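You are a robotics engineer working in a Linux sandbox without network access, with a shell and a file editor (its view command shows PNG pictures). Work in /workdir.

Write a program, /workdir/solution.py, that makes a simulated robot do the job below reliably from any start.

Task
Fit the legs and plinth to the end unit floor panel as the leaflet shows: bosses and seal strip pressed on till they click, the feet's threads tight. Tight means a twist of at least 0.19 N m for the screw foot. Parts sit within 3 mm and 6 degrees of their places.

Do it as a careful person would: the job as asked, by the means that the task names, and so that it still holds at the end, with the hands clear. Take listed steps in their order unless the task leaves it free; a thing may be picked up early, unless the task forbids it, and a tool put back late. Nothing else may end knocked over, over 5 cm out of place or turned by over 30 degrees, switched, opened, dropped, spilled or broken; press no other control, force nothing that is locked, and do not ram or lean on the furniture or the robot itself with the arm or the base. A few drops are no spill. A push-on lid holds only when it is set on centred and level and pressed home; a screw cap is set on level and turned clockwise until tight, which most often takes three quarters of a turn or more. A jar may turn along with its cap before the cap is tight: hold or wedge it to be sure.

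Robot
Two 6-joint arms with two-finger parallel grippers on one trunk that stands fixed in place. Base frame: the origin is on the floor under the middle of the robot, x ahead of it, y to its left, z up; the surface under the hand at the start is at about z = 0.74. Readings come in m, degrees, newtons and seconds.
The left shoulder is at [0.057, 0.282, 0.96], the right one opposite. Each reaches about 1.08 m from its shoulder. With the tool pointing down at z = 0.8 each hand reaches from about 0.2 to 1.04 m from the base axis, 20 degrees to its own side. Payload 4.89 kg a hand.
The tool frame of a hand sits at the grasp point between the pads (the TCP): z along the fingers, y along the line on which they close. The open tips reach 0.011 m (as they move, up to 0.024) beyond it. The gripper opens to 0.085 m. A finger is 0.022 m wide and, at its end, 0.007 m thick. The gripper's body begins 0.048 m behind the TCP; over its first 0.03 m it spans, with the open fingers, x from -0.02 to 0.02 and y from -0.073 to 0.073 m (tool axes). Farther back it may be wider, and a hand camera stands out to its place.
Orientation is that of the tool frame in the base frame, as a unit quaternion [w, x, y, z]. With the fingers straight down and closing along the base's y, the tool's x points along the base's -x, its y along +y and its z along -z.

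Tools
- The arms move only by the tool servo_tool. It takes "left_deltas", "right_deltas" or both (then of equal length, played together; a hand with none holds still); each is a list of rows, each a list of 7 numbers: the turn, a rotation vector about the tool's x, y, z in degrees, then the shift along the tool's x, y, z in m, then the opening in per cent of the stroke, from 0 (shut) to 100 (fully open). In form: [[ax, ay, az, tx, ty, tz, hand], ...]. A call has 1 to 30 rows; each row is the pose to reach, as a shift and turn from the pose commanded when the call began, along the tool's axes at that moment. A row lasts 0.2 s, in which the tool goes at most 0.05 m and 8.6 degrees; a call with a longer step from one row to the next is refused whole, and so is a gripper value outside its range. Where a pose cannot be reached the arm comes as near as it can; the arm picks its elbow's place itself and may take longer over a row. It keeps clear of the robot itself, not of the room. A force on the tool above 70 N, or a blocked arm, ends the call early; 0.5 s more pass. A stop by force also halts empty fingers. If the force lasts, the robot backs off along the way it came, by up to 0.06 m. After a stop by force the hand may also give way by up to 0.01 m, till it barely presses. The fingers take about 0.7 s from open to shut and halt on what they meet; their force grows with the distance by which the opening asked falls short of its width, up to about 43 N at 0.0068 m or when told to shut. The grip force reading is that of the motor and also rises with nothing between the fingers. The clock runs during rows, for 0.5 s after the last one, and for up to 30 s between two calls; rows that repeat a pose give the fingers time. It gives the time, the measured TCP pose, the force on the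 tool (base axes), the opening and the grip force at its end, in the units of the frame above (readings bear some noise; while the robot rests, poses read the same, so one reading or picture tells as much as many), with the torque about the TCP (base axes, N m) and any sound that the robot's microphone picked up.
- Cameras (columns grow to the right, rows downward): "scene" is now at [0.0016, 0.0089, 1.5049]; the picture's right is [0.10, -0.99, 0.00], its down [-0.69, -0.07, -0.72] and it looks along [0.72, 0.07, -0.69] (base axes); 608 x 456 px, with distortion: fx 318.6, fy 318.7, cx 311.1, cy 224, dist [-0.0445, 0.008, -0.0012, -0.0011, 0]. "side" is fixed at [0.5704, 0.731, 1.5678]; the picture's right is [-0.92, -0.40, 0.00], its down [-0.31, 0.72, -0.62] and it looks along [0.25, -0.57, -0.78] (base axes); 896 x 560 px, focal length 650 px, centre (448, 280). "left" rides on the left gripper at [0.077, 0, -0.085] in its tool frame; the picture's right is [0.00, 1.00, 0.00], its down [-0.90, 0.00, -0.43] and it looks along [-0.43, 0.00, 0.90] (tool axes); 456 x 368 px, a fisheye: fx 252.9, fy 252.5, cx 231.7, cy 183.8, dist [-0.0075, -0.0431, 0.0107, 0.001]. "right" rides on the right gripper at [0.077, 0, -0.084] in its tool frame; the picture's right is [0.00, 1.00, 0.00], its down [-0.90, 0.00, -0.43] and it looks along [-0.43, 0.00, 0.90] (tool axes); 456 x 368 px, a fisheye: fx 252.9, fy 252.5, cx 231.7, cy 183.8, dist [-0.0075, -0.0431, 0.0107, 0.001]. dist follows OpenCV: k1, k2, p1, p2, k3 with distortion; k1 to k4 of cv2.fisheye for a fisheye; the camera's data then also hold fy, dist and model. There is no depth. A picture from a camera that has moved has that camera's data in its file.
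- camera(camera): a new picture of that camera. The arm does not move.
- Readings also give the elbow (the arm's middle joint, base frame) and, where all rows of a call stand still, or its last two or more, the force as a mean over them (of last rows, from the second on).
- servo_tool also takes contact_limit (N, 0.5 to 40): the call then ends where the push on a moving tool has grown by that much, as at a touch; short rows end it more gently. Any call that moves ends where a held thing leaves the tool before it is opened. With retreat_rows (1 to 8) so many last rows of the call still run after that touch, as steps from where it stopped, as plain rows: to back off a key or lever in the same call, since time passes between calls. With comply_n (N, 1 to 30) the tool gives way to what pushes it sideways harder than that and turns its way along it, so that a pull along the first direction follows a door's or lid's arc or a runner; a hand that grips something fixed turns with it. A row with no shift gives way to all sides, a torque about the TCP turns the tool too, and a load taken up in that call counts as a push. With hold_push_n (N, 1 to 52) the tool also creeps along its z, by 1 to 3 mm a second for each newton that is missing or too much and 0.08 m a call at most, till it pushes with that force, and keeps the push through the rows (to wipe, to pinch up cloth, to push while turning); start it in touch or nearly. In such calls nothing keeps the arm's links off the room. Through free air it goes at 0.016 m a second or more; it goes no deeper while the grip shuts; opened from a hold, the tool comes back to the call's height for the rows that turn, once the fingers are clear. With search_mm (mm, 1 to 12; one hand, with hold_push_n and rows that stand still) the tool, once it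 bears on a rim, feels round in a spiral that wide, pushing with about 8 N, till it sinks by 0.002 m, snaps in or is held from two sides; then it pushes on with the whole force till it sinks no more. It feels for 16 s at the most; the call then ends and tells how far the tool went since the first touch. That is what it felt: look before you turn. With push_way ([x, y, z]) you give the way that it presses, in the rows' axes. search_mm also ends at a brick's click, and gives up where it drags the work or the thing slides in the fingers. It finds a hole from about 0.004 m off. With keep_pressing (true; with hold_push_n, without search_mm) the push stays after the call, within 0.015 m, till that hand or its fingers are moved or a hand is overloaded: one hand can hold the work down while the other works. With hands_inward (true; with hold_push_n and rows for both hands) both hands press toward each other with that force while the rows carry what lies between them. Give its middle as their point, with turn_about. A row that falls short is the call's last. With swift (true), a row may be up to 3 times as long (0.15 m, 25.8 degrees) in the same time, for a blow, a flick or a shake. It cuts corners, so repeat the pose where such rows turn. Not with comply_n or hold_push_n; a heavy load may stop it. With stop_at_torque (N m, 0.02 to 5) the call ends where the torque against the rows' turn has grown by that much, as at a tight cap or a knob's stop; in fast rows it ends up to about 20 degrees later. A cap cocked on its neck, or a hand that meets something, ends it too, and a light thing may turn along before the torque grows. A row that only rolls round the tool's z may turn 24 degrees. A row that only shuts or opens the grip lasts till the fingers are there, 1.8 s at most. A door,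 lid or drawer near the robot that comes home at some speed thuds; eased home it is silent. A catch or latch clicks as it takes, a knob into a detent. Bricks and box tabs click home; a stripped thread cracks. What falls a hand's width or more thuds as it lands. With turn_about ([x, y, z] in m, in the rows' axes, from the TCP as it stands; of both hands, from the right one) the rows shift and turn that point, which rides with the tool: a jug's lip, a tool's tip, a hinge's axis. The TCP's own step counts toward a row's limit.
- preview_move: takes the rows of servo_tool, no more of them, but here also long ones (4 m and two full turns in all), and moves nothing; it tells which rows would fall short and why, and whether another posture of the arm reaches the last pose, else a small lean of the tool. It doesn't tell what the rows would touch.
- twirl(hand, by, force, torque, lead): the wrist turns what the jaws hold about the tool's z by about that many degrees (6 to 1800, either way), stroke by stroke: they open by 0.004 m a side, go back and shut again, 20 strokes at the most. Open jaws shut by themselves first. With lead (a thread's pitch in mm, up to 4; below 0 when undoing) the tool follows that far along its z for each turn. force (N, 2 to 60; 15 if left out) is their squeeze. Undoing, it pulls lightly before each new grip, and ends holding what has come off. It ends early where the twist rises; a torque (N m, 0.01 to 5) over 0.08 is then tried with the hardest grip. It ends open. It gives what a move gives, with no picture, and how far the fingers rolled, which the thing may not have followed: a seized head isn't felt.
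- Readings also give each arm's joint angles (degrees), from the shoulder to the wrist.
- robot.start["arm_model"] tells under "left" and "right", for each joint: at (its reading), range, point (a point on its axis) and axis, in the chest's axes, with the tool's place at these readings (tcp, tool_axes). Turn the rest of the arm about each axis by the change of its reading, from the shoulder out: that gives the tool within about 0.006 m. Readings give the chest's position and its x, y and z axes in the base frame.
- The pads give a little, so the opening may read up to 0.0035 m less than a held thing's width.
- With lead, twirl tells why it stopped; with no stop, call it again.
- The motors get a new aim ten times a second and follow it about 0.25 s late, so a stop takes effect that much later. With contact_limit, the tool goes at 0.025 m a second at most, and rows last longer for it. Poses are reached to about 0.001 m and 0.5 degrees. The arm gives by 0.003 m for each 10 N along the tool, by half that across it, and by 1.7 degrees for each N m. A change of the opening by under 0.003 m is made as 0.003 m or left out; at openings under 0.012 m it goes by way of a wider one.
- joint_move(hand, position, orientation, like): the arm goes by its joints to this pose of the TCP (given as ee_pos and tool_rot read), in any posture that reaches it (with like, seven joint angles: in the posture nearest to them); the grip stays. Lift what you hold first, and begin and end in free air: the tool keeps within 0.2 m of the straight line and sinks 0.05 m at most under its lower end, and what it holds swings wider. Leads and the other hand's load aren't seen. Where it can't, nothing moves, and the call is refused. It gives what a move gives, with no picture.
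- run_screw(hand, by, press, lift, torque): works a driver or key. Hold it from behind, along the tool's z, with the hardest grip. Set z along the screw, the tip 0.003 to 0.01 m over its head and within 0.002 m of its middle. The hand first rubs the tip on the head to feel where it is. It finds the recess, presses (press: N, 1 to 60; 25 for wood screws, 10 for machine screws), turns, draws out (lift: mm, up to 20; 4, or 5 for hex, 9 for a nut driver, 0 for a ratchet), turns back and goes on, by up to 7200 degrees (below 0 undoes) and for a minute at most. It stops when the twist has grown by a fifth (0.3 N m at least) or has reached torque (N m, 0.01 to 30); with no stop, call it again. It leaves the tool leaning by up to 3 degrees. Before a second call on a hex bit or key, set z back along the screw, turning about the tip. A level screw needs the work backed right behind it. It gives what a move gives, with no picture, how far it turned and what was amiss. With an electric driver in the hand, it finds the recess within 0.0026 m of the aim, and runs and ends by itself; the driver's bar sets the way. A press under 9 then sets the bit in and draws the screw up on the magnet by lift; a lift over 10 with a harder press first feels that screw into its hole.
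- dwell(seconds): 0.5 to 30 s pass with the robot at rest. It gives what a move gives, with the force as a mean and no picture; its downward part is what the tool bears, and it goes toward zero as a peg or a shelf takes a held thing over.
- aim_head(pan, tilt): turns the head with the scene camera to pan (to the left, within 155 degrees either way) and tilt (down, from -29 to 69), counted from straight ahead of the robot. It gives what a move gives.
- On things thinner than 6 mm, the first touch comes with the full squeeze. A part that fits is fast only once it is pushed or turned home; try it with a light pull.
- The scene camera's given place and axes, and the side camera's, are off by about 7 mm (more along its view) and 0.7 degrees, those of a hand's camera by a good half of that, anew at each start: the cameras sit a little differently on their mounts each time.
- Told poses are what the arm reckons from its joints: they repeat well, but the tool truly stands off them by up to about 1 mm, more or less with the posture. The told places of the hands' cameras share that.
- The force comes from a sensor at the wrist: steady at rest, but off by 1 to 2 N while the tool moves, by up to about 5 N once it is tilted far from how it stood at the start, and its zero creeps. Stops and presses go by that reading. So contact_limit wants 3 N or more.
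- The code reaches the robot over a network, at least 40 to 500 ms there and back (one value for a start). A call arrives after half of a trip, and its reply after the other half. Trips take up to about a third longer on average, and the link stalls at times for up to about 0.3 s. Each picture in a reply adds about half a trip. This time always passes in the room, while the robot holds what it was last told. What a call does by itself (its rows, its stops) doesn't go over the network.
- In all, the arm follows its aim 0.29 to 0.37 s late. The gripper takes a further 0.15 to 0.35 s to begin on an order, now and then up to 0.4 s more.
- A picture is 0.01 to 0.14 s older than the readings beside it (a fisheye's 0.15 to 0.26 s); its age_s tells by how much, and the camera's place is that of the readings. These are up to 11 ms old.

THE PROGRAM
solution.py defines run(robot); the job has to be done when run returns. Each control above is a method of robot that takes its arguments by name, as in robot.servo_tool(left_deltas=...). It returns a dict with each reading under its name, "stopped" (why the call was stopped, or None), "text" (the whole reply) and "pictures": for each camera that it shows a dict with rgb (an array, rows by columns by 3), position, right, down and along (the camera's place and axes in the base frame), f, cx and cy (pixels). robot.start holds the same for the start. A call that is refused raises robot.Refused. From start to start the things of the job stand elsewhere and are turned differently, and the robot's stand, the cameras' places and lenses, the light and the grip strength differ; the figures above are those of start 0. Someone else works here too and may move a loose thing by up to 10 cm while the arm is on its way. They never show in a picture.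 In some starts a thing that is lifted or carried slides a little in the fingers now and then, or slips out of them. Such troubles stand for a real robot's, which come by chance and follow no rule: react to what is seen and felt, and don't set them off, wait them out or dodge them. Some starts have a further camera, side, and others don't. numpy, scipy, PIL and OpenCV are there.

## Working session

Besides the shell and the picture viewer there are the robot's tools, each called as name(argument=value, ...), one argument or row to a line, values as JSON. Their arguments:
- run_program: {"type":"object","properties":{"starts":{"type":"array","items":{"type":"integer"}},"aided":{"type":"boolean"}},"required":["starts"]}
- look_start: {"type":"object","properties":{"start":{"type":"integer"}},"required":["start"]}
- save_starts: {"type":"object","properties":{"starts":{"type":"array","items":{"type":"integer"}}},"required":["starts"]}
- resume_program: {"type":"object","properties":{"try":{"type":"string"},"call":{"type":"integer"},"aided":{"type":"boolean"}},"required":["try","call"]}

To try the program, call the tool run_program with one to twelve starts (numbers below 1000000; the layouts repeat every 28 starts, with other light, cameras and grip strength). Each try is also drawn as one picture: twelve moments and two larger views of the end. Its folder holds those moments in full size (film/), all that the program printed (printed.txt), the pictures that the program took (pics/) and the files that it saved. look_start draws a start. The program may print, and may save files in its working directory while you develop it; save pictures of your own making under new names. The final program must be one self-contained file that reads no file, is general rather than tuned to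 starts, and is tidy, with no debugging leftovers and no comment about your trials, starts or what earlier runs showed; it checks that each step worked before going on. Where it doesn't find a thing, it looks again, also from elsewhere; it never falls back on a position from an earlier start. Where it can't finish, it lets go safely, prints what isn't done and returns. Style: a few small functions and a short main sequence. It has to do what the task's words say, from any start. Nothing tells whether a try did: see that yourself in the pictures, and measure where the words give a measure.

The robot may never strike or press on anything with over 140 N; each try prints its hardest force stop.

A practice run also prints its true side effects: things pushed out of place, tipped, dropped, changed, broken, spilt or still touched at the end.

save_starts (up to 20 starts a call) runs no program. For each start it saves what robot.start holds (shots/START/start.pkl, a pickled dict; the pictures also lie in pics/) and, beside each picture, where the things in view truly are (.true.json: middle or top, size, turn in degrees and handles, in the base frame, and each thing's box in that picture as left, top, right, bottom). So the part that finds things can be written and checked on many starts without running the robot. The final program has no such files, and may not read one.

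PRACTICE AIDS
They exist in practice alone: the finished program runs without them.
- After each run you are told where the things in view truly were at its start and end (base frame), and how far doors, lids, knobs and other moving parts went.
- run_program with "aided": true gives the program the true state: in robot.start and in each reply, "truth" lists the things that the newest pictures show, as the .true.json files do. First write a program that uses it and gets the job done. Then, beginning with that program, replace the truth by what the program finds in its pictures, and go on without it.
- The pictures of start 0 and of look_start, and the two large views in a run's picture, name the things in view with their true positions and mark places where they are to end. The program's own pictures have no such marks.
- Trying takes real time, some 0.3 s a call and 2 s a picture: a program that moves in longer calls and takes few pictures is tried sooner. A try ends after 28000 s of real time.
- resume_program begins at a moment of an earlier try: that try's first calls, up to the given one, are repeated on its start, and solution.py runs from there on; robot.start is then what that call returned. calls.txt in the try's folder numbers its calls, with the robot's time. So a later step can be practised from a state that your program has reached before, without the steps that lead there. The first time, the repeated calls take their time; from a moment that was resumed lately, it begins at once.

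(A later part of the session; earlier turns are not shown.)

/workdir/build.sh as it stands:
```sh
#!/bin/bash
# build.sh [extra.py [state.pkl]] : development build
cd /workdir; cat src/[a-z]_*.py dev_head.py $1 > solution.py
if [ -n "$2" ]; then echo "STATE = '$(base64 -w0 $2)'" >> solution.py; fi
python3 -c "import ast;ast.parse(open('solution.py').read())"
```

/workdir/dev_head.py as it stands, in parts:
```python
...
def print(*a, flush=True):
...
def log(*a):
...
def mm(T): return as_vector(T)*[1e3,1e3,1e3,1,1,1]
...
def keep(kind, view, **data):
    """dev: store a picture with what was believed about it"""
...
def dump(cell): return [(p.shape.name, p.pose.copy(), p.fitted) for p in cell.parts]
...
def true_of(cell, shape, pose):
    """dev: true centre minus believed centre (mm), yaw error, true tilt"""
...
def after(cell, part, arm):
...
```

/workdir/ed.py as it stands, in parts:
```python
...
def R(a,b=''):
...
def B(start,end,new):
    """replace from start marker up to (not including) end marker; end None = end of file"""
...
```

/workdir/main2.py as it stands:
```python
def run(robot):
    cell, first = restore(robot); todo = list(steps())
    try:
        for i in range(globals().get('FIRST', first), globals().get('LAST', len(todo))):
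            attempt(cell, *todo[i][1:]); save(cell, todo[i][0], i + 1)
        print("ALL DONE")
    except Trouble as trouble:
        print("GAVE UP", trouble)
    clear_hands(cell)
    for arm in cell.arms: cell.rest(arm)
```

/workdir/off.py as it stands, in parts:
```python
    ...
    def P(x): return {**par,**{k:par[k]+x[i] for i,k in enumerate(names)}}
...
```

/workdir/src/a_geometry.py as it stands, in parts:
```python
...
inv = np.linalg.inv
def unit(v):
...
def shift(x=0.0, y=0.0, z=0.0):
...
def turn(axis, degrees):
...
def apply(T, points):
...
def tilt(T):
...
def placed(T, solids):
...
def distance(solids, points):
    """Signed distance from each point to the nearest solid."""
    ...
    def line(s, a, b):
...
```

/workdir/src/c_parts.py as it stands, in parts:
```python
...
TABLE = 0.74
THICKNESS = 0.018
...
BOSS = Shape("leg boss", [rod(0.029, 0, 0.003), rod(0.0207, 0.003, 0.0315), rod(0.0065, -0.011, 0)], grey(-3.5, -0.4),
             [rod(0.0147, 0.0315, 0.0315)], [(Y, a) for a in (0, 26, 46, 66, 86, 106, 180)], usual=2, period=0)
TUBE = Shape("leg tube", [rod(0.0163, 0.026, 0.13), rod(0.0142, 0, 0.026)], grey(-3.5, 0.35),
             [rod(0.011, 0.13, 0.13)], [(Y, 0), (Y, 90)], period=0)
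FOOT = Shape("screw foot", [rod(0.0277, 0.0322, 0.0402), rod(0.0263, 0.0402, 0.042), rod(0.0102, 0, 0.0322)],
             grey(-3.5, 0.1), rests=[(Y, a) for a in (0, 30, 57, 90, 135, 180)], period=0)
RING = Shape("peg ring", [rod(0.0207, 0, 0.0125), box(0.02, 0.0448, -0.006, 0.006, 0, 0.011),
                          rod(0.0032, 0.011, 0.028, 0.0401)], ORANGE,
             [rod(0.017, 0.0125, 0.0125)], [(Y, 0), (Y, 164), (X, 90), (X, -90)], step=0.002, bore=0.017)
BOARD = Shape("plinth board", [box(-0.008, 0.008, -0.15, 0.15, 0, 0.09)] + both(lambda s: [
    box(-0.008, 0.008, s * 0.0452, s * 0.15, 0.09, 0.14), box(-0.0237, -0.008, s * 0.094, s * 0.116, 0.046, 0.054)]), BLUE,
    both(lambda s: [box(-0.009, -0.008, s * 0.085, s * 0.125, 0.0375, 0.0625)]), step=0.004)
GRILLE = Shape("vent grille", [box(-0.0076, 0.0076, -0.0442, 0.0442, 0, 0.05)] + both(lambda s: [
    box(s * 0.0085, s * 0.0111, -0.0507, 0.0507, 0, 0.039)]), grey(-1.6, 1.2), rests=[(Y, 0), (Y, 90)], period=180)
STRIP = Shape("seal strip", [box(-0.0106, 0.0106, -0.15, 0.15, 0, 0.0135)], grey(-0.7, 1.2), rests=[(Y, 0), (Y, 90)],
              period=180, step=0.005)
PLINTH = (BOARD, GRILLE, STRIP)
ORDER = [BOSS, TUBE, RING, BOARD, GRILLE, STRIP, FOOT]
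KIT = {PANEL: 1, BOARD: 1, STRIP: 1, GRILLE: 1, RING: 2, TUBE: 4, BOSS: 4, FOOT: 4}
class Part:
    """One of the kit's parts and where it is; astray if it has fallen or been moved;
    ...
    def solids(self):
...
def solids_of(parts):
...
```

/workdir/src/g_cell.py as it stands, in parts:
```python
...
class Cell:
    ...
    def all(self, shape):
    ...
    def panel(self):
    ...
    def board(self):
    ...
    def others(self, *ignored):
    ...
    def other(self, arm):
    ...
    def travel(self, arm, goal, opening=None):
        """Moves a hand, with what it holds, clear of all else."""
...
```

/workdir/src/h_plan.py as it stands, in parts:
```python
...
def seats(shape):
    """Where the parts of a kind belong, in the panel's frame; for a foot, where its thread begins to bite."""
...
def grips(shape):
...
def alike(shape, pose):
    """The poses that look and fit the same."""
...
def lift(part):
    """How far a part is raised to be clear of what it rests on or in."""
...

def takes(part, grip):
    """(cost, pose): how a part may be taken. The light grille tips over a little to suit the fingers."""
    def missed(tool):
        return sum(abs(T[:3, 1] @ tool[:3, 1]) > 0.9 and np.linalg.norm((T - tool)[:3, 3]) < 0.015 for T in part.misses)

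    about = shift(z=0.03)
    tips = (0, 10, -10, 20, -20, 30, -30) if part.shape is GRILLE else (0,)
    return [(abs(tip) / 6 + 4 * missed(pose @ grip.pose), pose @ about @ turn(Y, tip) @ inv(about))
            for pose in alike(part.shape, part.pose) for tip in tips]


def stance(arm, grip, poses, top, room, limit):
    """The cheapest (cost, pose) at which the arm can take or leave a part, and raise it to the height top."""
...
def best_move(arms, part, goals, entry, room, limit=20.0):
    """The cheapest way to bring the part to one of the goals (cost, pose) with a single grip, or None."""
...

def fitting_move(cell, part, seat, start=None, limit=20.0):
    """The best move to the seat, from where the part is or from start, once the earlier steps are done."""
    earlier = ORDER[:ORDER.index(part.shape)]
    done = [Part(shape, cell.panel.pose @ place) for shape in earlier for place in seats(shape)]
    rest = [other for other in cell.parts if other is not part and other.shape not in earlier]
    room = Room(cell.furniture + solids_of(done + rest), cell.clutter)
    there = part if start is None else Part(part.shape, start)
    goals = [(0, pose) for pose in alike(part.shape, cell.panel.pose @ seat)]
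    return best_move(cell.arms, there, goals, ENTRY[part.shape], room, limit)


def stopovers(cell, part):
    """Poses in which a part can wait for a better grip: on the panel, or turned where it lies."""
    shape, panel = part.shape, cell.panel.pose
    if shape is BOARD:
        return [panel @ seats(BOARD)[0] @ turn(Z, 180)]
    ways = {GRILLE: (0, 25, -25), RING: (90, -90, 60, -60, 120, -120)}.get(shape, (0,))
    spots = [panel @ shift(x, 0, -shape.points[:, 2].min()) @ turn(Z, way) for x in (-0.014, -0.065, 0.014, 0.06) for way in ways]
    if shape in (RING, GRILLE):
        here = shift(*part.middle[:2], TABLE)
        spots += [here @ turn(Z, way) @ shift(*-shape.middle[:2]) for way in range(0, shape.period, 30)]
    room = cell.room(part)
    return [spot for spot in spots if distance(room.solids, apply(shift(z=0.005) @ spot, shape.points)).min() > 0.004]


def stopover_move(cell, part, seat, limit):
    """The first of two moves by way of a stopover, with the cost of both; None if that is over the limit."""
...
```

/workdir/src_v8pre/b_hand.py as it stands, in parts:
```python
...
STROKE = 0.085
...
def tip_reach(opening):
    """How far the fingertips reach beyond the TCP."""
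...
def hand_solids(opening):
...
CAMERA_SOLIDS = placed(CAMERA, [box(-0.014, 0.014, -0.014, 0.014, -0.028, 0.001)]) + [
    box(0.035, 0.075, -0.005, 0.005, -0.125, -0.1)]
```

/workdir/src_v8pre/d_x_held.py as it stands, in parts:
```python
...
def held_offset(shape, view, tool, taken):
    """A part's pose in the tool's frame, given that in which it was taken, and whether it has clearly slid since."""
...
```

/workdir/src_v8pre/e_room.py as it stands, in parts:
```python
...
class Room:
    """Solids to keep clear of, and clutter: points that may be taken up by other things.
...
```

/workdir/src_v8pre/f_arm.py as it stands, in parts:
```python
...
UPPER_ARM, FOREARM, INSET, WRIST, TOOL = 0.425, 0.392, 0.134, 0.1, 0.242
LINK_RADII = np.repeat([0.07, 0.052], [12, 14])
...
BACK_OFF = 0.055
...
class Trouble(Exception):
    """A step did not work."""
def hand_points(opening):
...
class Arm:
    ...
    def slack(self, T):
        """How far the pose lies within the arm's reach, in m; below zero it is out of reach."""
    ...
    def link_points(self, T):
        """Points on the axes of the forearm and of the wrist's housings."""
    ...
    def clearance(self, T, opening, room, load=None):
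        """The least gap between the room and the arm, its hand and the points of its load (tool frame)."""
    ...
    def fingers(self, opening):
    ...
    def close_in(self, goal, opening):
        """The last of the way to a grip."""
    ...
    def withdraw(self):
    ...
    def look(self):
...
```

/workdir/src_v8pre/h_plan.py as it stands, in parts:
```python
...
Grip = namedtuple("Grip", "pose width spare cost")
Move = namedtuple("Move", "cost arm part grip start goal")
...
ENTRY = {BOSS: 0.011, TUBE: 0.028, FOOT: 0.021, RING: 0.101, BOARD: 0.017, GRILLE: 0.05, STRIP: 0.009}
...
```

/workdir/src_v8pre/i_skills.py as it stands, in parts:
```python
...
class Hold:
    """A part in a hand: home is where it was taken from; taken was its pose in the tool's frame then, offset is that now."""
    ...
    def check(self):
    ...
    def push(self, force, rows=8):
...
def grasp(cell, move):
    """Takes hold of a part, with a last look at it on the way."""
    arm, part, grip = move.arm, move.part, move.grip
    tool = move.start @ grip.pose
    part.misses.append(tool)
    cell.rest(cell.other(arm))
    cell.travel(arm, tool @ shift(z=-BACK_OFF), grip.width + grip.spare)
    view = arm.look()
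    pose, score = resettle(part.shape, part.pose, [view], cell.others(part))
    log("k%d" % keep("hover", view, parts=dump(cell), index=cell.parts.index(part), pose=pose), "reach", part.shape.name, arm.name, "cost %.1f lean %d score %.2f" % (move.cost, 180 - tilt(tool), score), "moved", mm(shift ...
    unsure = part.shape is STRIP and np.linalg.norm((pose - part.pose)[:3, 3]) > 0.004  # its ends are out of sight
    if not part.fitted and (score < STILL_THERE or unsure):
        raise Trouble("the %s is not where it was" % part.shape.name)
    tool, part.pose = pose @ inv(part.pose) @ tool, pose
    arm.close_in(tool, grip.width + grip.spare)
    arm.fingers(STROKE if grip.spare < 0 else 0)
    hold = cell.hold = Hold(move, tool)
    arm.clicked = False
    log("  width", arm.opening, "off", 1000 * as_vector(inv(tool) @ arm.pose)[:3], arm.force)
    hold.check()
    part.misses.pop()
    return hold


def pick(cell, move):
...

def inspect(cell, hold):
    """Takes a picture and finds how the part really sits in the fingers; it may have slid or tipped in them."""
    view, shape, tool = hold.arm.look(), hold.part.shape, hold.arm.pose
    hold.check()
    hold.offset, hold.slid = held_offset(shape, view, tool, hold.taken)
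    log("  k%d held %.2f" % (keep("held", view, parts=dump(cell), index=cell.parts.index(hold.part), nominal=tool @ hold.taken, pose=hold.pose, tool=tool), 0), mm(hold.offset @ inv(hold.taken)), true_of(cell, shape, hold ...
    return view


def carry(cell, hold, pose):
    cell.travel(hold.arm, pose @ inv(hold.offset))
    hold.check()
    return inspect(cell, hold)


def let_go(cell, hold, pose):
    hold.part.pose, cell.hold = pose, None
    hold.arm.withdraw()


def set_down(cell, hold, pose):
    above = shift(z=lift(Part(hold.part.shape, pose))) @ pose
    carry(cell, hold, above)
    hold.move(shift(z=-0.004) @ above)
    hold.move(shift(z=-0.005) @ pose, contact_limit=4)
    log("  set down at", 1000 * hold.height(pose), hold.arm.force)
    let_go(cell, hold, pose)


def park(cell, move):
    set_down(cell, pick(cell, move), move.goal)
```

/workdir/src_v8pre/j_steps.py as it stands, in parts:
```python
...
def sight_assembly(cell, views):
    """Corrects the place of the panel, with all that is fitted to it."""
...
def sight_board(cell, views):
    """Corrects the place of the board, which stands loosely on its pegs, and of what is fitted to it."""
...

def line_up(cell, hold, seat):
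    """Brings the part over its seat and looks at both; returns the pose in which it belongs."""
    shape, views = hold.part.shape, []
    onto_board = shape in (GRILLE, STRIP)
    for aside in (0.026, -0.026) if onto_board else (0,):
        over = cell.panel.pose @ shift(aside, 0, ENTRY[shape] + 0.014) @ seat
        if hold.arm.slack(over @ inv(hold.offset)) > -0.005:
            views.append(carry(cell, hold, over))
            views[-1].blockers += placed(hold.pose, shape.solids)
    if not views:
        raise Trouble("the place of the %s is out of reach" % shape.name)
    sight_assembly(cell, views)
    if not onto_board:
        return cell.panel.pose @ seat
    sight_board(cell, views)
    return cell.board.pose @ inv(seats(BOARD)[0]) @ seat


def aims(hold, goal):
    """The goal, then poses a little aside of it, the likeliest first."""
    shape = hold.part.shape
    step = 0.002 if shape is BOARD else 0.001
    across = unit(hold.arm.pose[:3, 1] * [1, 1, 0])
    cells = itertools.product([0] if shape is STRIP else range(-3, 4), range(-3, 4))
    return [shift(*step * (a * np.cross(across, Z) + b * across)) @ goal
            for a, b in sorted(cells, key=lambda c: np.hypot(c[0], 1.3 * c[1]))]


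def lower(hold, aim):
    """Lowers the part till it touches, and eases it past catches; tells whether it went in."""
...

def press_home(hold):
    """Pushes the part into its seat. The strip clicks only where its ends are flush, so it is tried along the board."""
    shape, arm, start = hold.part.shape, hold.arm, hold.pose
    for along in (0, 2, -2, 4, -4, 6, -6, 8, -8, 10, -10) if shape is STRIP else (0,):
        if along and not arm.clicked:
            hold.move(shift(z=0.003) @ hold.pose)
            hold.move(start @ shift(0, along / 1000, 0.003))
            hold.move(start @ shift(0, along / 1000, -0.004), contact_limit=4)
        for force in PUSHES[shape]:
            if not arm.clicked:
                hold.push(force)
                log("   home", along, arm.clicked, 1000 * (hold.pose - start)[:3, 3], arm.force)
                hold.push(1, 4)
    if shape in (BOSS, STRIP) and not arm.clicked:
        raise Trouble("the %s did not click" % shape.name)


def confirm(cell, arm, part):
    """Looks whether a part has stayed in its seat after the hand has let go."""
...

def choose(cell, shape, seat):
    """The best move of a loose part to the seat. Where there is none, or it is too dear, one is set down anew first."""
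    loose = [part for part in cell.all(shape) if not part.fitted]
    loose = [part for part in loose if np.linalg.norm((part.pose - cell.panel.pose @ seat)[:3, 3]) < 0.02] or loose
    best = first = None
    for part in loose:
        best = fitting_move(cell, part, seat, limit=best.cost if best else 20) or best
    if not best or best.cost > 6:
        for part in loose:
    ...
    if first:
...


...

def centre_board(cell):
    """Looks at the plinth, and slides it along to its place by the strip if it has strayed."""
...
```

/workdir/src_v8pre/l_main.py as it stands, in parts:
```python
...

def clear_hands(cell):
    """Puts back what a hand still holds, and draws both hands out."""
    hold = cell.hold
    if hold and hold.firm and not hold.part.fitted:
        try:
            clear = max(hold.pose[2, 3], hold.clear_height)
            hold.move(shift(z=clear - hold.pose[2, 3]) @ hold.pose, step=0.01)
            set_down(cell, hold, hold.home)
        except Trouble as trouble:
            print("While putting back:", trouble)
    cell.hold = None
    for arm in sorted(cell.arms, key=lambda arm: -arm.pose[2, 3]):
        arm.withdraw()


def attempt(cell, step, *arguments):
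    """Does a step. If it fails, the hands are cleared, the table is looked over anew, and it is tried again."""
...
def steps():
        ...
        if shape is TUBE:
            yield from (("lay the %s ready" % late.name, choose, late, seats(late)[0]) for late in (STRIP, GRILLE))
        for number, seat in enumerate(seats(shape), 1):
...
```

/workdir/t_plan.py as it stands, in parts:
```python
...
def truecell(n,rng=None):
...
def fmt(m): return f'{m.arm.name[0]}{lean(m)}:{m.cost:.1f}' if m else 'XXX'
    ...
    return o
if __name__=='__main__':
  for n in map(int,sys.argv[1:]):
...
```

```bash
cd /workdir && cat undef.py; cat > e31.py <<'EOF'
from ed import *
B('def inspect(cell, hold):', None, '''def inspect(cell, hold):
    """Takes a picture and finds how the part really sits in the fingers; also tells whether it has slid in them anew."""
    view, shape, tool = hold.arm.look(), hold.part.shape, hold.arm.pose
    hold.check()
    hold.offset, slid = held_offset(shape, view, tool, hold.taken)
    log("  k%d held %.2f" % (keep("held", view, parts=dump(cell), index=cell.parts.index(hold.part), nominal=tool @ hold.taken, pose=hold.pose, tool=tool), 0), mm(hold.offset @ inv(hold.taken)), true_of(cell, shape, hold.pose), "SLID" * slid)
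    if slid:
        hold.taken, hold.slid = hold.offset, True
    return view, slid


def suited(cell, hold, goal, over):
    """The like pose that suits the way in which the part sits in the fingers, for a hand that comes from over @ goal."""
    poses = [(0.5 * (way > 0), pose) for way, pose in enumerate(alike(hold.part.shape, goal))]
    _, goal = stance(hold.arm, hold.grip._replace(pose=inv(hold.offset)), poses, (over @ goal)[2, 3], cell.room(hold.part), 40)
    if goal is None:
        raise Trouble("the %s cannot be put there as it sits in the fingers" % hold.part.shape.name)
    return goal


def carry(cell, hold, goal, over):
    """Brings the part to over @ goal; returns the goal, turned if need be, and a picture taken there."""
    for _ in range(3):
        goal = suited(cell, hold, goal, over) if hold.slid else goal
        cell.travel(hold.arm, over @ goal @ inv(hold.offset))
        hold.check()
        view, slid = inspect(cell, hold)
        if not slid:
            return goal, view
    raise Trouble("the %s keeps sliding in the fingers" % hold.part.shape.name)


def aims(hold, goal):
    """The goal, then poses a little aside of it, the likeliest first."""
    shape = hold.part.shape
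    step = 0.002 if shape is BOARD else 0.001
    across = unit(hold.arm.pose[:3, 1] * [1, 1, 0])
    cells = itertools.product([0] if shape is STRIP else range(-3, 4), range(-3, 4))
    return [shift(*step * (a * np.cross(across, Z) + b * across)) @ goal
            for a, b in sorted(cells, key=lambda c: np.hypot(c[0], 1.3 * c[1]))]


def lower(hold, aim):
    """Lowers the part till it touches, and eases it past catches; tells whether it went all the way."""
    shape = hold.part.shape
    for _ in range(4):
        hold.move(shift(z=-0.006) @ aim, contact_limit=7 if shape is BOARD else 5)
        stuck = hold.height(aim)
        log("    touch", 1000 * (hold.pose - aim)[:3, 3], hold.arm.force)
        if stuck < min(ENTRY[shape] - 0.004, 0.008):
            return True
        if shape in PLINTH and stuck > ENTRY[shape] - 0.005:
            return False
        hold.push(5, 3)
        if hold.height(aim) > stuck - 0.001:
            return False
    return False


def feel_in(hold, goal, height, count):
    """Lowers the part from a height at so many aims in turn, till it goes down; tells whether it did."""
    above = shift(z=height)
    hold.move(shift(z=0.004) @ above @ goal)
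    hold.clear_height = hold.pose[2, 3] + 0.005
    for aim in aims(hold, goal)[:count]:
        log("   aim", 1000 * (aim - goal)[:2, 3])
        hold.move(above @ aim)
        if lower(hold, aim):
            return True
        hold.move(shift(z=-hold.height(above @ aim)) @ hold.pose)
    return False


def let_go(cell, hold, pose):
    hold.part.pose, cell.hold = pose, None
    hold.arm.withdraw()


def set_down(cell, hold, pose):
    height = lift(Part(hold.part.shape, pose))
    pose, _ = carry(cell, hold, suited(cell, hold, pose, shift(z=height)), shift(z=height))
    if not feel_in(hold, pose, height - 0.005, 11):
        raise Trouble("the %s does not go down there" % hold.part.shape.name)
    let_go(cell, hold, pose)


def put_back(cell, hold):
    """Sets a part down where it came from, or else on a stopover."""
    for place in [hold.home] + stopovers(cell, hold.part):
        try:
            hold.move(shift(z=max(0, hold.clear_height - hold.pose[2, 3])) @ hold.pose, step=0.01)
            return set_down(cell, hold, place)
        except Trouble as trouble:
            print("While putting back:", trouble)
            if cell.hold is None or not hold.firm:
                return
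    hold.arm.line(shift(z=TABLE - hold.arm.pose[2, 3]) @ hold.arm.pose, contact_limit=5)
''')
B('def line_up(', 'def press_home(', '''def line_up(cell, hold, seat):
    """Brings the part over its seat and looks at both; returns the pose in which it belongs."""
    shape, views = hold.part.shape, []
    onto_board = shape in (GRILLE, STRIP)
    for aside in (0.026, -0.026) if onto_board else (0,):
        goal, over = cell.panel.pose @ seat, shift(*cell.panel.pose[:3, :3] @ [aside, 0, ENTRY[shape] + 0.014])
        if not aside or hold.arm.slack(over @ goal @ inv(hold.offset)) > -0.005:
            goal, view = carry(cell, hold, goal, over)
            view.blockers += placed(hold.pose, shape.solids)
            seat, views = inv(cell.panel.pose) @ goal, views + [view]
    if not views:
        raise Trouble("the place of the %s is out of reach" % shape.name)
    sight_assembly(cell, views)
    if not onto_board:
        return cell.panel.pose @ seat
    sight_board(cell, views)
    return cell.board.pose @ inv(seats(BOARD)[0]) @ seat


def enter(cell, hold, seat):
    """Puts the part into its seat, with a new look and a wider search each time that it won't go; returns its pose."""
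    for count in (5, 11, 21):
        goal = hold.part.pose = line_up(cell, hold, seat)
        if feel_in(hold, goal, ENTRY[hold.part.shape] + 0.005, count):
            return goal
    raise Trouble("the %s does not go in" % hold.part.shape.name)


''')
B('def choose(cell', 'def centre_board(', '''def choose(cell, parts, seat):
    """The best move of one of the parts to the seat. Where there is none, or it is too dear, one is set down anew first."""
    best = first = None
    for part in parts:
        best = fitting_move(cell, part, seat, limit=best.cost if best else 20) or best
    if not best or best.cost > 6:
        for part in parts:
            first = stopover_move(cell, part, seat, first.cost if first else best.cost - 1 if best else 20) or first
    if first:
        set_down(cell, pick(cell, first), first.goal)
        best = fitting_move(cell, first.part, seat)
    return best


def lay_ready(cell, shape):
    """Moves a part that would be hard to take once the tubes stand."""
    choose(cell, cell.all(shape), seats(shape)[0])


def fetch(cell, shape, seat):
    """Takes a loose part so that it can go into the seat, those astray or in the way first; returns the hold and the goal."""
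    loose = [part for part in cell.all(shape) if not part.fitted]
    in_the_way = [part for part in loose if np.linalg.norm((part.pose - cell.panel.pose @ seat)[:3, 3]) < 0.02]
    for parts in (in_the_way, [part for part in loose if part.astray], loose):
        move = choose(cell, parts, seat)
        if move:
            return pick(cell, move), move.goal
        for part in parts:
            move = giving(cell, part, seat)
            if move:
                return hand_over(cell, move, seat)
    raise Trouble("no %s was found that a hand can bring to its place" % shape.name)


def fit_part(cell, shape, seat):
    hold, goal = fetch(cell, shape, seat)
    goal = enter(cell, hold, inv(cell.panel.pose) @ goal)
    press_home(hold)
    let_go(cell, hold, goal)
    log("  after", after(cell, hold.part, hold.arm))
    if not hold.arm.clicked:
        confirm(cell, hold.arm, hold.part)
    hold.part.fitted = True


''')
R('''late.name, choose, late, seats(late)[0]) for''','''late.name, lay_ready, late) for''')
B('def clear_hands(', 'def attempt(', '''def clear_hands(cell):
    """Puts back what a hand still holds, and draws both hands out."""
    hold = cell.hold
    if hold and hold.firm and not hold.part.fitted:
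        cell.other(hold.arm).withdraw()
        cell.rest(cell.other(hold.arm))
        put_back(cell, hold)
    cell.hold = None
    for arm in sorted(cell.arms, key=lambda arm: -arm.pose[2, 3]):
        arm.withdraw()


''')
R('''    part.misses.append(tool)
    cell.rest''','''    part.misses.append(tool)
    cell.begun = True
    cell.rest''')
B('def fitting_move(', 'def stopovers(', '''def room_in_turn(cell, part):
    """The room as it is when a part's turn comes, with the earlier steps done."""
    earlier = ORDER[:ORDER.index(part.shape)]
    done = [Part(shape, cell.panel.pose @ place) for shape in earlier for place in seats(shape)]
    rest = [other for other in cell.parts if other is not part and other.shape not in earlier]
    return Room(cell.furniture + solids_of(done + rest), cell.clutter)


def fitting_move(cell, part, seat, start=None, limit=20.0):
    """The best move to the seat, from where the part is or from start."""
    there = part if start is None else Part(part.shape, start)
    goals = [(0, pose) for pose in alike(part.shape, cell.panel.pose @ seat)]
    return best_move(cell.arms, there, goals, ENTRY[part.shape], room_in_turn(cell, part), limit)


''')
open('src/i_t_over.py','w').write('''

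# ---------------------------------------------------------------- righting a fallen part, from hand to hand

# Where a part can be pinched however it lies: frames with y across it, and its width there.
HANDLES = {
    BOSS: [(shift(z=0.018), 0.0414), (shift(z=-0.007), 0.013), (shift(z=0.0015), 0.058)],
    TUBE: [(shift(z=z), 0.0326) for z in (0.04, 0.065)],
    FOOT: [(shift(z=0.01), 0.0204), (shift(z=0.036), 0.0554)],
    RING: [(shift(z=0.006) @ turn(Z, way), 0.041) for way in (0, 30, -30)] + [
        (shift(0.03, 0, 0.0055), 0.012), (shift(0.012, 0, 0.006) @ turn(Z, 90), 0.0655),
        (shift(0, 0, 0.006) @ turn(X, 90), 0.0125)],
    GRILLE: [(shift(0, y, 0.025) @ turn(X, 90), 0.05) for y in (0.03, -0.03)] + [
        (shift(0, y, 0.02) @ turn(Z, 90), 0.022) for y in (0.035, -0.035)],
    STRIP: [(shift(0, y, 0.0068) @ way, width) for y in (0.04, -0.04, 0.09, -0.09)
            for way, width in ((turn(Z, 90), 0.021), (turn(X, 90), 0.0135))],
}


def any_grips(shape):
    """Grips from all sides, in which only the pads touch the part."""
    for (handle, width), half, way in itertools.product(HANDLES.get(shape, ()), (0, 180), range(0, 360, 15)):
        for depth in (0.012, 0.006, 0.003, 0) if shape.period or not half else ():
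            tool = handle @ turn(Z, half) @ turn(Y, way) @ shift(z=depth - tip_reach(width))
            points = apply(inv(tool), shape.points)
            if all(distance(hand_solids(width + wider) + CAMERA_SOLIDS, points + back * Z).min() > gap
                   for wider, back, gap in ((0.002, 0, 0), (0.016, 0, 0.004), (0.016, 0.015, 0.004))):
                yield Grip(tool, width, 0.016, 3 - 250 * depth)


def hands_gap(a, b):
    """The gap between two hands on one part, also while they are open and while they come or go."""
    gap = 1.0
    for (p, q), back in itertools.product(((a, b), (b, a)), (0, 0.025)):
        for width in (q.width, q.width + q.spare):
            if gap > 0.003:
                points = apply(inv(q.pose) @ p.pose @ shift(z=-back), hand_points(p.width + p.spare))
                gap = min(gap, distance(hand_solids(width) + CAMERA_SOLIDS, points).min())
    return gap


def in_the_air(cell, part, giver, a, b):
    """A pose over the table in which the giver can hold the part by grip a and the other arm by grip b, or None."""
    wrists = [(grip.pose @ shift(z=-TOOL))[:3, 3] for grip in (a, b)]
    middle, across = (a.pose + b.pose)[:3, 3] / 2, unit(wrists[0] - wrists[1]) * giver.side
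    ahead = unit(np.cross(across, np.mean(wrists, axis=0) - middle))
    own, room, taker = shift(*middle), cell.room(part), cell.other(giver)
    own[:3, :3] = np.column_stack([ahead, across, np.cross(ahead, across)])
    for z, x, pitch, yaw in itertools.product((1.0, 1.1), (0.7, 0.62), (-30, 0, -55), (0, 25, -25)):
        pose = shift(x, 0, z) @ turn(Z, yaw) @ turn(Y, pitch) @ inv(own)
        stops = [(arm, pose @ grip.pose @ shift(z=-back)) for arm, grip in ((giver, a), (taker, b)) for back in (0, BACK_OFF)]
        if all(arm.slack(T) > 0.015 for arm, T in stops) and room.gap(apply(pose, part.shape.points)) > 0.03 \\
                and all(arm.clearance(T, STROKE, room) > 0.03 for arm, T in stops) \\
                and (distance(giver.solids(stops[0][1], a.width), taker.link_points(stops[2][1])) - LINK_RADII).min() > 0.02:
            return pose
    return None


def takings(cell, part, seat):
    """The moves that end in the seat, wherever they may start."""
    shape, room, moves = part.shape, room_in_turn(cell, part), []
    goals = [(0, pose) for pose in alike(shape, cell.panel.pose @ seat)]
    for grip, arm in itertools.product(grips(shape), cell.arms):
        cost, goal = stance(arm, grip, goals, goals[0][1][2, 3] + ENTRY[shape] + 0.012, room, 20)
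        if goal is not None:
            moves.append(Move(grip.cost + cost, arm, part, grip, None, goal))
    return sorted(moves, key=lambda move: move.cost)


def meeting(cell, giver, grip, moves, limit):
    """For a part held by a grip: its pose in the air and the other arm's best move on from there; None if over the limit."""
    best = None
    for move in (move for move in moves if move.arm is not giver):
        for turned in alike(move.part.shape, np.eye(4))[::1 if move.part.shape.period else 2]:
            second = move.grip._replace(pose=turned @ move.grip.pose)
            angle = np.degrees(np.arccos(np.clip(grip.pose[:3, 2] @ second.pose[:3, 2], -1, 1)))
            cost = move.cost + max(0, angle - 110) / 10
            gap = hands_gap(grip, second) if 40 < angle < 145 and cost < limit else 0
            cost += 300 * max(0, 0.012 - gap)
            pose = in_the_air(cell, move.part, giver, grip, second) if gap > 0.003 and cost < limit else None
            if pose is not None:
                best, limit = (pose, move._replace(cost=cost, start=pose @ turned)), cost
    return best


def giving(cell, part, seat):
    """The best move that lifts a part so that the other hand can take it over and fit it, or None."""
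    room, lifts = cell.room(part), []
    for grip, arm in itertools.product(any_grips(part.shape), cell.arms):
        starts = [(cost - 4 * down + 4, pose) for cost, pose in takes(part, grip, False)
                  for down in [-(pose @ grip.pose)[2, 2]] if down > 0.5 and abs((pose @ grip.pose)[2, 1]) < 0.3]
        cost, start = stance(arm, grip, starts, part.pose[2, 3] + lift(part), room, 20)
        if start is not None:
            lifts.append(Move(grip.cost + cost, arm, part, grip, start, None))
    best, limit, moves = None, 30, takings(cell, part, seat)
    for move in sorted(lifts, key=lambda move: move.cost):
        found = meeting(cell, move.arm, move.grip, moves, limit - move.cost)
        if found:
            best, limit = move._replace(goal=found[0]), move.cost + found[1].cost
    return best


def hand_over(cell, move, seat):
    """One hand lifts the part and holds it out, and the other takes it; returns the new hold and the part's goal."""
    giver, part, moves = move.arm, move.part, takings(cell, move.part, seat)
    hold, grip = pick(cell, move), move.grip
    for _ in range(3):
        found = meeting(cell, giver, grip, moves, 30)
        if not found:
            break
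        pose, move = found
        cell.travel(giver, pose @ inv(hold.offset))
        hold.check()
        if not inspect(cell, hold)[1]:
            part.pose, opening = hold.pose, move.grip.width + move.grip.spare
            tool = part.pose @ inv(pose) @ move.start @ move.grip.pose
            log("  hand over", giver.name, "angle %d" % np.degrees(np.arccos(giver.pose[:3, 2] @ tool[:3, 2])), "widths", grip.width, move.grip.width, 1000 * part.pose[:3, 3])
            cell.travel(move.arm, tool @ shift(z=-BACK_OFF), opening)
            move.arm.close_in(tool, opening)
            move.arm.fingers(0)
            taken = Hold(move, tool)
            log("  width", move.arm.opening, move.arm.force, giver.force)
            taken.check()
            cell.hold, taken.home, taken.clear_height, move.arm.clicked = taken, hold.home, 0, False
            giver.withdraw()
            cell.rest(giver)
            return taken, move.goal
        grip = grip._replace(pose=inv(hold.offset))
    raise Trouble("the %s cannot be handed over" % part.shape.name)
''')
R('''def takes(part, grip):
    """(cost, pose): how a part may be taken. The light grille tips over a little to suit the fingers."""''','''def takes(part, grip):
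    """(cost, pose): how a part may be taken. The light grille, while it stands, tips over a little to suit the fingers."""''')
R('if part.shape is GRILLE else (0,)','if part.shape is GRILLE and tilt(part.pose) < 45 else (0,)')
R('takes(part, grip, False)','takes(part, grip)')
EOF
python3 e31.py && ./build.sh main2.py && python3 undef.py; cat drop5.txt
```

```text
import ast,builtins,sys,symtable
src=open('solution.py').read(); top=symtable.symtable(src,'s','exec')
defined={s.get_name() for s in top.get_symbols() if s.is_assigned() or s.is_imported() or s.is_namespace()}|set(dir(builtins))|{'KEPT','STATE'}
used=set()
def walk(t):
    for s in t.get_symbols():
        if s.is_referenced() and (s.is_global() or t is top):
            used.add(s.get_name())
            if s.get_name() not in defined: print('undefined',s.get_name(),'in',t.get_name())
    for c in t.get_children(): walk(c)
walk(top)
print('unused:',sorted(defined-used-set(dir(builtins))))
unused: ['os', 'run', 'time', 'truth']
```

```bash
cd /workdir && cat > e32.py <<'EOF'
from ed import *
B('class Hold:', '    @property\n    def pose(self):\n        return self.arm.pose @ self.offset', '''class Hold:
    """A part in a hand. home is where it was taken from; offset is its pose in the tool's frame, and taken what that
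    was when it was gripped or last slid; planned tells whether its goal was chosen for the way in which it now sits."""

    def __init__(self, move, tool):
        self.arm, self.part, self.grip = move.arm, move.part, move.grip
        self.home, self.clear_height = move.part.pose, move.part.pose[2, 3] + lift(move.part)
        x, _, z = (inv(self.arm.pose) @ tool)[:3, 3]
        self.offset = self.taken = shift(x, 0, z) @ inv(move.grip.pose)
        self.planned = True

''')
R('hold.taken, hold.slid = hold.offset, True','hold.taken, hold.planned = hold.offset, False')
R('goal = suited(cell, hold, goal, over) if hold.slid else goal','goal = goal if hold.planned else suited(cell, hold, goal, over)')
R('carry(cell, hold, suited(cell, hold, pose, shift(z=height)), shift(z=height))','carry(cell, hold, pose, shift(z=height))')
R('''    for place in [hold.home] + stopovers''','''    hold.planned = False
    for place in [hold.home] + stopovers''')
EOF
python3 e32.py && sed -i 's/p = Part(SHAPES\[d\[.shape.\]\], d\[.pose.\]); vars/cell.begun = st.get("step", 0) > 1; &/' dev_head.py && grep -n "begun" dev_head.py; ./build.sh main2.py && python3 undef.py
cat > t_over.py <<'EOF'
from t_plan import *
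def staged(n,shape):
    cell=truecell(n); P=cell.panel.pose
    for sh in ORDER[:ORDER.index(shape)]:
        for p,s in zip(cell.all(sh),seats(sh)): p.pose=P@s; p.fitted=True
    return cell
def fall(cell,part,rest,rng):
    for _ in range(300):
        T=turn(Z,rng.uniform(0,360))@turn(*rest)@shift(*-part.shape.middle)
        if part.shape is STRIP: T=turn(Z,rng.normal(0,10))@turn(*rest)@shift(*-part.shape.middle)
        xy=part.middle[:2]+rng.uniform(0,.6)*(cell.panel.pose[:2,3]-part.middle[:2])+rng.normal(0,.025,2)
        on=distance(cell.panel.solids,np.array([[*xy,TABLE+.01]]))[0]<0
        T=shift(*xy,TABLE+on*THICKNESS-apply(T,part.shape.points)[:,2].min())@T
        if xy[0]>.61 and distance(cell.others(part)+cell.furniture,apply(shift(z=.002)@T,part.shape.points)).min()>.001: return T,on
CASES=[(FOOT,(Y,180)),(GRILLE,(Y,90)),(RING,(Y,164)),(BOSS,(Y,180)),(STRIP,(Y,180)),(RING,(X,90)),(FOOT,(Y,135)),(FOOT,(Y,57)),(BOSS,(Y,106)),(BOSS,(Y,66)),(STRIP,(Y,90)),(TUBE,(Y,90))]
if __name__=='__main__':
  for n in map(int,sys.argv[1].split(',')):
    rng=np.random.default_rng(n)
    for shape,rest in CASES:
        if len(sys.argv)>2 and not any(a in shape.name for a in sys.argv[2:]): continue
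        cell=staged(n,shape); k=rng.integers(KIT[shape]); part=cell.all(shape)[k]; seat=seats(shape)[k]; r=fall(cell,part,rest,rng)
        if not r: continue
        part.pose,on=r; t0=time.time(); m=fitting_move(cell,part,seat); o='direct '+fmt(m)
        if not m or m.cost>6:
            s=stopover_move(cell,part,seat,m.cost-1 if m else 20); o+=' park '+fmt(s); m=m or s
        t1=time.time()
        if not m:
            g=giving(cell,part,seat); o+=' give'
            if g:
                pose,t=meeting(cell,g.arm,g.grip,takings(cell,part,seat),30); A=pose@g.grip.pose; Bt=t.start@t.grip.pose
                o+=' %s w%.0f lean%.0f cost %.1f -> w%.0f %s angle %.0f gap %.0f at %s'%(g.arm.name,1000*g.grip.width,180-tilt(g.start@g.grip.pose),g.cost,1000*t.grip.width,fmt(t),np.degrees(np.arccos(A[:3,2]@Bt[:3,2])),1000*hands_gap(g.grip,t.grip._replace(pose=inv(pose)@Bt)),pose[:3,3].round(2))
            else: o+=' XXX'
        print(n,shape.name,rest[1],'panel'*int(on),part.middle[:2].round(2),o,'%.0f+%.0f s'%(t1-t0,time.time()-t1),flush=True)
EOF
cat drop5.txt; export OMP_NUM_THREADS=1; (python3 -u t_over.py 0,3,5,9 > over.txt 2>&1 &) ; sleep 100; cat over.txt
```

```text
33:        cell.begun = st.get("step", 0) > 1; p = Part(SHAPES[d['shape']], d['pose']); vars(p).update({k: v for k, v in d.items() if k != 'shape'}); cell.parts.append(p)
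unused: ['os', 'run', 'time', 'truth']
0 screw foot 180  [ 0.91 -0.25] direct XXX park XXX give right w20 lean45 cost 1.2 -> w55 l-30:1.6 angle 116 gap 17 at [ 0.7  -0.02  0.99] 5+16 s
0 vent grille 90 panel [0.87 0.12] direct XXX park XXX give left w50 lean0 cost 2.0 -> w22 r0:1.0 angle 90 gap 16 at [0.7  0.02 0.97] 17+11 s
0 peg ring 164  [ 0.74 -0.07] direct XXX park XXX give right w41 lean18 cost 1.1 -> w66 l45:5.5 angle 116 gap 7 at [ 0.69 -0.01  1.  ] 16+9 s
0 leg boss 180 panel [0.8  0.25] direct XXX park XXX give right w58 lean45 cost 1.2 -> w41 l-30:1.8 angle 116 gap 15 at [ 0.7  -0.01  0.99] 3+12 s
```

```bash
cd /workdir && sleep 200; cat drop5.txt over.txt; ps aux | grep python | head
```

```text
     lies leg boss 0.99 0.99 [852 207 780] 0 1
     lies leg boss 0.71 0.70 [842 -336 755] 180 179
     lies leg boss 0.59 0.59 [746 -286 754] 0 4
     lies leg boss 0.53 0.53 [984 -438 786] 46 52
     lies leg tube 0.90 0.90 [808 96 824] 0 0
     lies leg tube 0.62 0.55 [941 130 752] 90 92
     lies leg tube 0.61 0.59 [648 72 752] 90 89
     lies peg ring 0.98 0.98 [866 -183 749] 0 2
     lies peg ring 0.96 0.96 [845 -97 767] 0 1
     lies peg ring 0.46 0.46 [834 -200 751] 0 2
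     lies peg ring 0.50 0.51 [870 -193 767] 0 9
     lies vent grille 0.80 0.80 [929 130 753] 90 94
     lies vent grille 0.60 0.65 [641 7 785] 0 5
     lies vent grille 0.55 0.58 [634 -95 768] 0 8
     lies seal strip 0.93 1.00 [639 5 752] 0 11
     channel [0.0, 0.096]
     lies seal strip 0.69 0.68 [693 29 748] 90 89
     channel [0.0, 0.0]
     lies screw foot 0.93 0.93 [841 -335 769] 180 179
     lies screw foot 0.84 0.85 [746 -285 750] 180 178
     lies screw foot 0.93 0.93 [842 -335 769] 180 179
     lies screw foot 0.93 0.93 [842 -335 769] 180 179
     lies screw foot 0.77 0.78 [851 208 775] 30 33
  astray seal strip 1.00 [638 5 742] 11
  astray leg boss 0.99 [852 207 769] 0
  astray peg ring 0.98 [858 -190 740] 0
  astray peg ring 0.96 [835 -97 758] 0
  astray screw foot 0.93 [842 -335 800] 180
  astray leg tube 0.90 [808 96 758] 0
  astray screw foot 0.84 [746 -285 782] 180
  astray vent grille 0.80 [907 129 751] 90
== 1 459 s
  > seal strip [0.639 0.005 0.749] tilt 11 
  > leg boss [0.852 0.207 0.779] tilt 0 err [ 0.  1. -0.] true tilt 0
  > peg ring [ 0.867 -0.182  0.754] tilt 0 err [-0.  0.  1.] true tilt 0
  > peg ring [ 0.847 -0.097  0.772] tilt 0 err [-0. -0.  1.] true tilt 0
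  > screw foot [ 0.842 -0.335  0.779] tilt 179 err [-2. -1. -0.] true tilt 180
  > leg tube [0.808 0.096 0.823] tilt 0 err [-1. -0. -0.] true tilt 0
  > screw foot [ 0.746 -0.285  0.761] tilt 179 err [-1. -0. -0.] true tilt 180
  > vent grille [0.932 0.13  0.751] tilt 90 err [ 0. -0. -0.] true tilt 90
   MISSED leg boss [0.911, 0.42, 0.022] 25
   MISSED screw foot [0.739, -0.325, 0.759] 57
0 screw foot 180  [ 0.91 -0.25] direct XXX park XXX give right w20 lean45 cost 1.2 -> w55 l-30:1.6 angle 116 gap 17 at [ 0.7  -0.02  0.99] 5+16 s
0 vent grille 90 panel [0.87 0.12] direct XXX park XXX give left w50 lean0 cost 2.0 -> w22 r0:1.0 angle 90 gap 16 at [0.7  0.02 0.97] 17+11 s
0 peg ring 164  [ 0.74 -0.07] direct XXX park XXX give right w41 lean18 cost 1.1 -> w66 l45:5.5 angle 116 gap 7 at [ 0.69 -0.01  1.  ] 16+9 s
0 leg boss 180 panel [0.8  0.25] direct XXX park XXX give right w58 lean45 cost 1.2 -> w41 l-30:1.8 angle 116 gap 15 at [ 0.7  -0.01  0.99] 3+12 s
0 seal strip 180  [0.66 0.14] direct XXX park XXX give XXX 1+12 s
0 peg ring 90  [ 0.74 -0.09] direct XXX park XXX give left w66 lean30 cost 2.4 -> w41 r45:4.3 angle 111 gap 14 at [0.71 0.01 0.99] 13+7 s
0 screw foot 135  [ 0.87 -0.08] direct XXX park XXX give right w20 lean19 cost 0.3 -> w55 l-20:0.4 angle 109 gap 16 at [ 0.71 -0.02  0.99] 3+8 s
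0 screw foot 57  [ 0.94 -0.09] direct r-30:1.2 3+0 s
0 leg boss 106  [0.95 0.32] direct XXX park XXX give left w58 lean14 cost 0.2 -> w41 r-30:1.6 angle 103 gap 20 at [0.71 0.01 0.99] 5+6 s
0 leg boss 66  [0.85 0.32] direct l-50:4.7 1+0 s
0 seal strip 90  [0.64 0.1 ] direct XXX park XXX give left w14 lean30 cost 4.9 -> w21 r0:0.3 angle 90 gap 55 at [0.75 0.   0.99] 1+15 s
0 leg tube 90 panel [0.74 0.28] direct l55:5.4 1+0 s
3 screw foot 180  [ 0.84 -0.1 ] direct XXX park XXX give right w20 lean30 cost 0.9 -> w55 l-40:2.7 angle 113 gap 10 at [ 0.7  -0.02  0.99] 3+21 s
3 vent grille 90  [0.94 0.24] direct XXX park XXX give left w50 lean0 cost 0.4 -> w22 r40:3.5 angle 90 gap 27 at [0.68 0.01 0.97] 15+7 s
3 peg ring 164 panel [0.77 0.  ] direct XXX park XXX give XXX 10+5 s
3 leg boss 180  [0.89 0.37] direct XXX park XXX give left w58 lean30 cost 4.2 -> w41 r-40:3.1 angle 120 gap 18 at [0.69 0.01 1.  ] 3+9 s
3 seal strip 180  [0.61 0.08] direct XXX park XXX give right w21 lean30 cost 3.7 -> w21 l-40:2.4 angle 110 gap 22 at [ 0.62 -0.01  0.97] 1+35 s
3 peg ring 90  [ 0.73 -0.15] direct l45:3.7 0+0 s
3 screw foot 135  [ 0.81 -0.09] direct XXX park XXX give right w20 lean11 cost 0.4 -> w55 l-30:1.6 angle 116 gap 17 at [ 0.7  -0.02  0.99] 4+13 s
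3 screw foot 57  [ 0.8 -0.1] direct XXX park XXX give right w55 lean48 cost 1.7 -> w55 l0:0.0 angle 105 gap 14 at [ 0.71 -0.03  0.97] 8+10 s
3 leg boss 106 panel [0.8  0.21] direct XXX park XXX give left w58 lean1 cost 0.0 -> w41 r0:0.1 angle 105 gap 19 at [0.71 0.01 0.99] 6+6 s
3 leg boss 66  [0.93 0.43] direct XXX park XXX give left w58 lean17 cost 2.7 -> w41 r-10:1.5 angle 75 gap 8 at [0.71 0.01 0.98] 7+19 s
3 seal strip 90  [0.63 0.07] direct XXX park XXX give right w14 lean0 cost 1.6 -> w21 l-10:0.6 angle 90 gap 39 at [0.75 0.02 1.  ] 2+16 s
3 leg tube 90  [0.76 0.41] direct XXX park XXX give left w33 lean30 cost 2.0 -> w33 r-20:0.7 angle 109 gap 48 at [0.69 0.07 0.97] 8+6 s
5 screw foot 180  [ 0.87 -0.21] direct XXX park XXX give right w20 lean45 cost 1.4 -> w55 l-30:1.6 angle 116 gap 17 at [ 0.7  -0.02  0.99] 3+17 s
agent     9538  0.0  0.0   4320  2648 ?        S    01:57   0:00 grep python
```

```bash
cd /workdir && nproc && cat > t_over2.py <<'EOF'
from t_over import *
def case(n,idx):
    rng=np.random.default_rng(n)
    for i,(shape,rest) in enumerate(CASES):
        cell=staged(n,shape); k=rng.integers(KIT[shape]); part=cell.all(shape)[k]; seat=seats(shape)[k]; r=fall(cell,part,rest,rng)
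        if i==idx: part.pose=r[0]; return cell,part,seat
if __name__=='__main__':
  for a in sys.argv[1:]:
    cell,part,seat=case(*map(int,a.split(','))); print(a,part.shape.name,mm(inv(cell.panel.pose)@part.pose),'gap to others',distance(cell.others(part),apply(shift(z=.005)@part.pose,part.shape.points)).min())
    room=cell.room(part); G=list(any_grips(part.shape)); L=[]
    for grip, arm in itertools.product(G, cell.arms):
        starts = [(cost - 4 * down + 4, pose) for cost, pose in takes(part, grip) for down in [-(pose @ grip.pose)[2, 2]] if down > 0.5 and abs((pose @ grip.pose)[2, 1]) < 0.3]
        cost, start = stance(arm, grip, starts, part.pose[2, 3] + lift(part), room, 20)
        if start is not None: L.append((arm.name[0],round(1000*grip.width),round(180-tilt(start@grip.pose)),round(cost+grip.cost,1),(1000*grip.pose[:3,3]).round().tolist()))
    print(len(G),len(L),L[:30]); print([(fmt(m),round(1000*m.grip.pose[1,3])) for m in takings(cell,part,seat)])
EOF
export OMP_NUM_THREADS=1; python3 -u t_over2.py 0,4 3,2; tail -n +26 over.txt; tail -n +43 drop5.txt
```

```text
2
0,4 seal strip [ 128.99   -3.12   -4.5  -179.99    1.71    0.  ] gap to others 0.01618321937858752
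1012 0 []
[('r0:0.3', 0), ('l0:0.3', 0), ('r-10:0.4', -3), ('l-10:0.5', -3), ('r0:0.7', -30), ('l10:0.8', 3), ('l0:0.8', 30), ('l0:0.8', -30), ('r-20:0.8', -5), ('l-20:0.9', -5), ('r0:0.9', 30), ('r-10:0.9', 27), ('r-10:0.9', -33), ('r10:0.9', 3), ('l-10:0.9', 27), ('l-10:0.9', -33), ('r-10:1.1', -63), ('l20:1.1', 5), ('l-10:1.1', -63), ('l10:1.2', 33), ('r0:1.2', -60), ('l10:1.2', -27), ('l0:1.2', 60), ('r-20:1.2', 25), ('l0:1.2', -60), ('r-20:1.2', -35), ('r10:1.2', -27), ('r20:1.3', 5), ('l-20:1.3', 25), ('r-10:1.3', 57), ('l-20:1.3', -35), ('r10:1.3', 33), ('l-10:1.4', 57), ('r0:1.4', 60), ('l10:1.4', 63), ('r-30:1.4', -7), ('r-20:1.5', -65), ('l-30:1.5', -7), ('l-20:1.5', -65), ('r10:1.5', 63), ('l20:1.6', 35), ('l20:1.6', -25), ('r10:1.6', -57), ('r-20:1.7', 55), ('l10:1.7', -57), ('r20:1.7', 35), ('r20:1.7', -25), ('l-20:1.7', 55), ('l30:1.7', 7), ('l20:1.8', 65), ('r-30:1.9', 23), ('r30:1.9', 7), ('r-30:1.9', -37), ('r20:1.9', 65), ('l-30:1.9', 23), ('l-30:2.0', -37), ('l20:2.0', -55), ('r-30:2.1', -67), ('r20:2.1', -55), ('l-30:2.1', -67), ('r-30:2.2', 53), ('l30:2.2', 37), ('l30:2.2', -23), ('l-30:2.2', 53), ('r-40:2.3', -9), ('r30:2.3', 37), ('r30:2.3', -23), ('l30:2.3', 67), ('l-40:2.4', -9), ('r30:2.5', 67), ('l30:2.5', -53), ('l40:2.6', 9), ('r30:2.6', -53), ('r-40:2.7', 21), ('r40:2.7', 9), ('r-40:2.7', -39), ('l-40:2.8', 21), ('l-40:2.8', -39), ('r-40:2.9', 51), ('r-40:2.9', -69), ('l-40:3.0', 51), ('l40:3.0', 39), ('l-40:3.0', -69), ('l40:3.0', -21), ('l40:3.2', 69), ('r40:3.2', 39), ('r40:3.2', -21), ('l40:3.2', -51), ('r40:3.3', 69), ('r40:3.4', -51)]
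3,2 peg ring [-18.66 -87.18  38.59 117.46 119.81 -16.51] gap to others 0.004359941195906519
874 0 []
[('l45:3.5', 5), ('l40:3.5', -4), ('l40:3.6', 4), ('l45:3.7', -5), ('r40:3.9', -4), ('l50:4.1', 5)]
5 vent grille 90  [0.95 0.08] direct XXX park XXX give XXX 38+6 s
5 peg ring 164  [ 0.66 -0.26] direct XXX park XXX give right w41 lean18 cost 0.2 -> w66 l45:5.6 angle 116 gap 7 at [ 0.71 -0.01  1.  ] 17+14 s
     lies leg boss 0.96 0.96 [909 353 779] 0 1
     lies leg boss 0.78 0.78 [720 -6 754] 180 179
```

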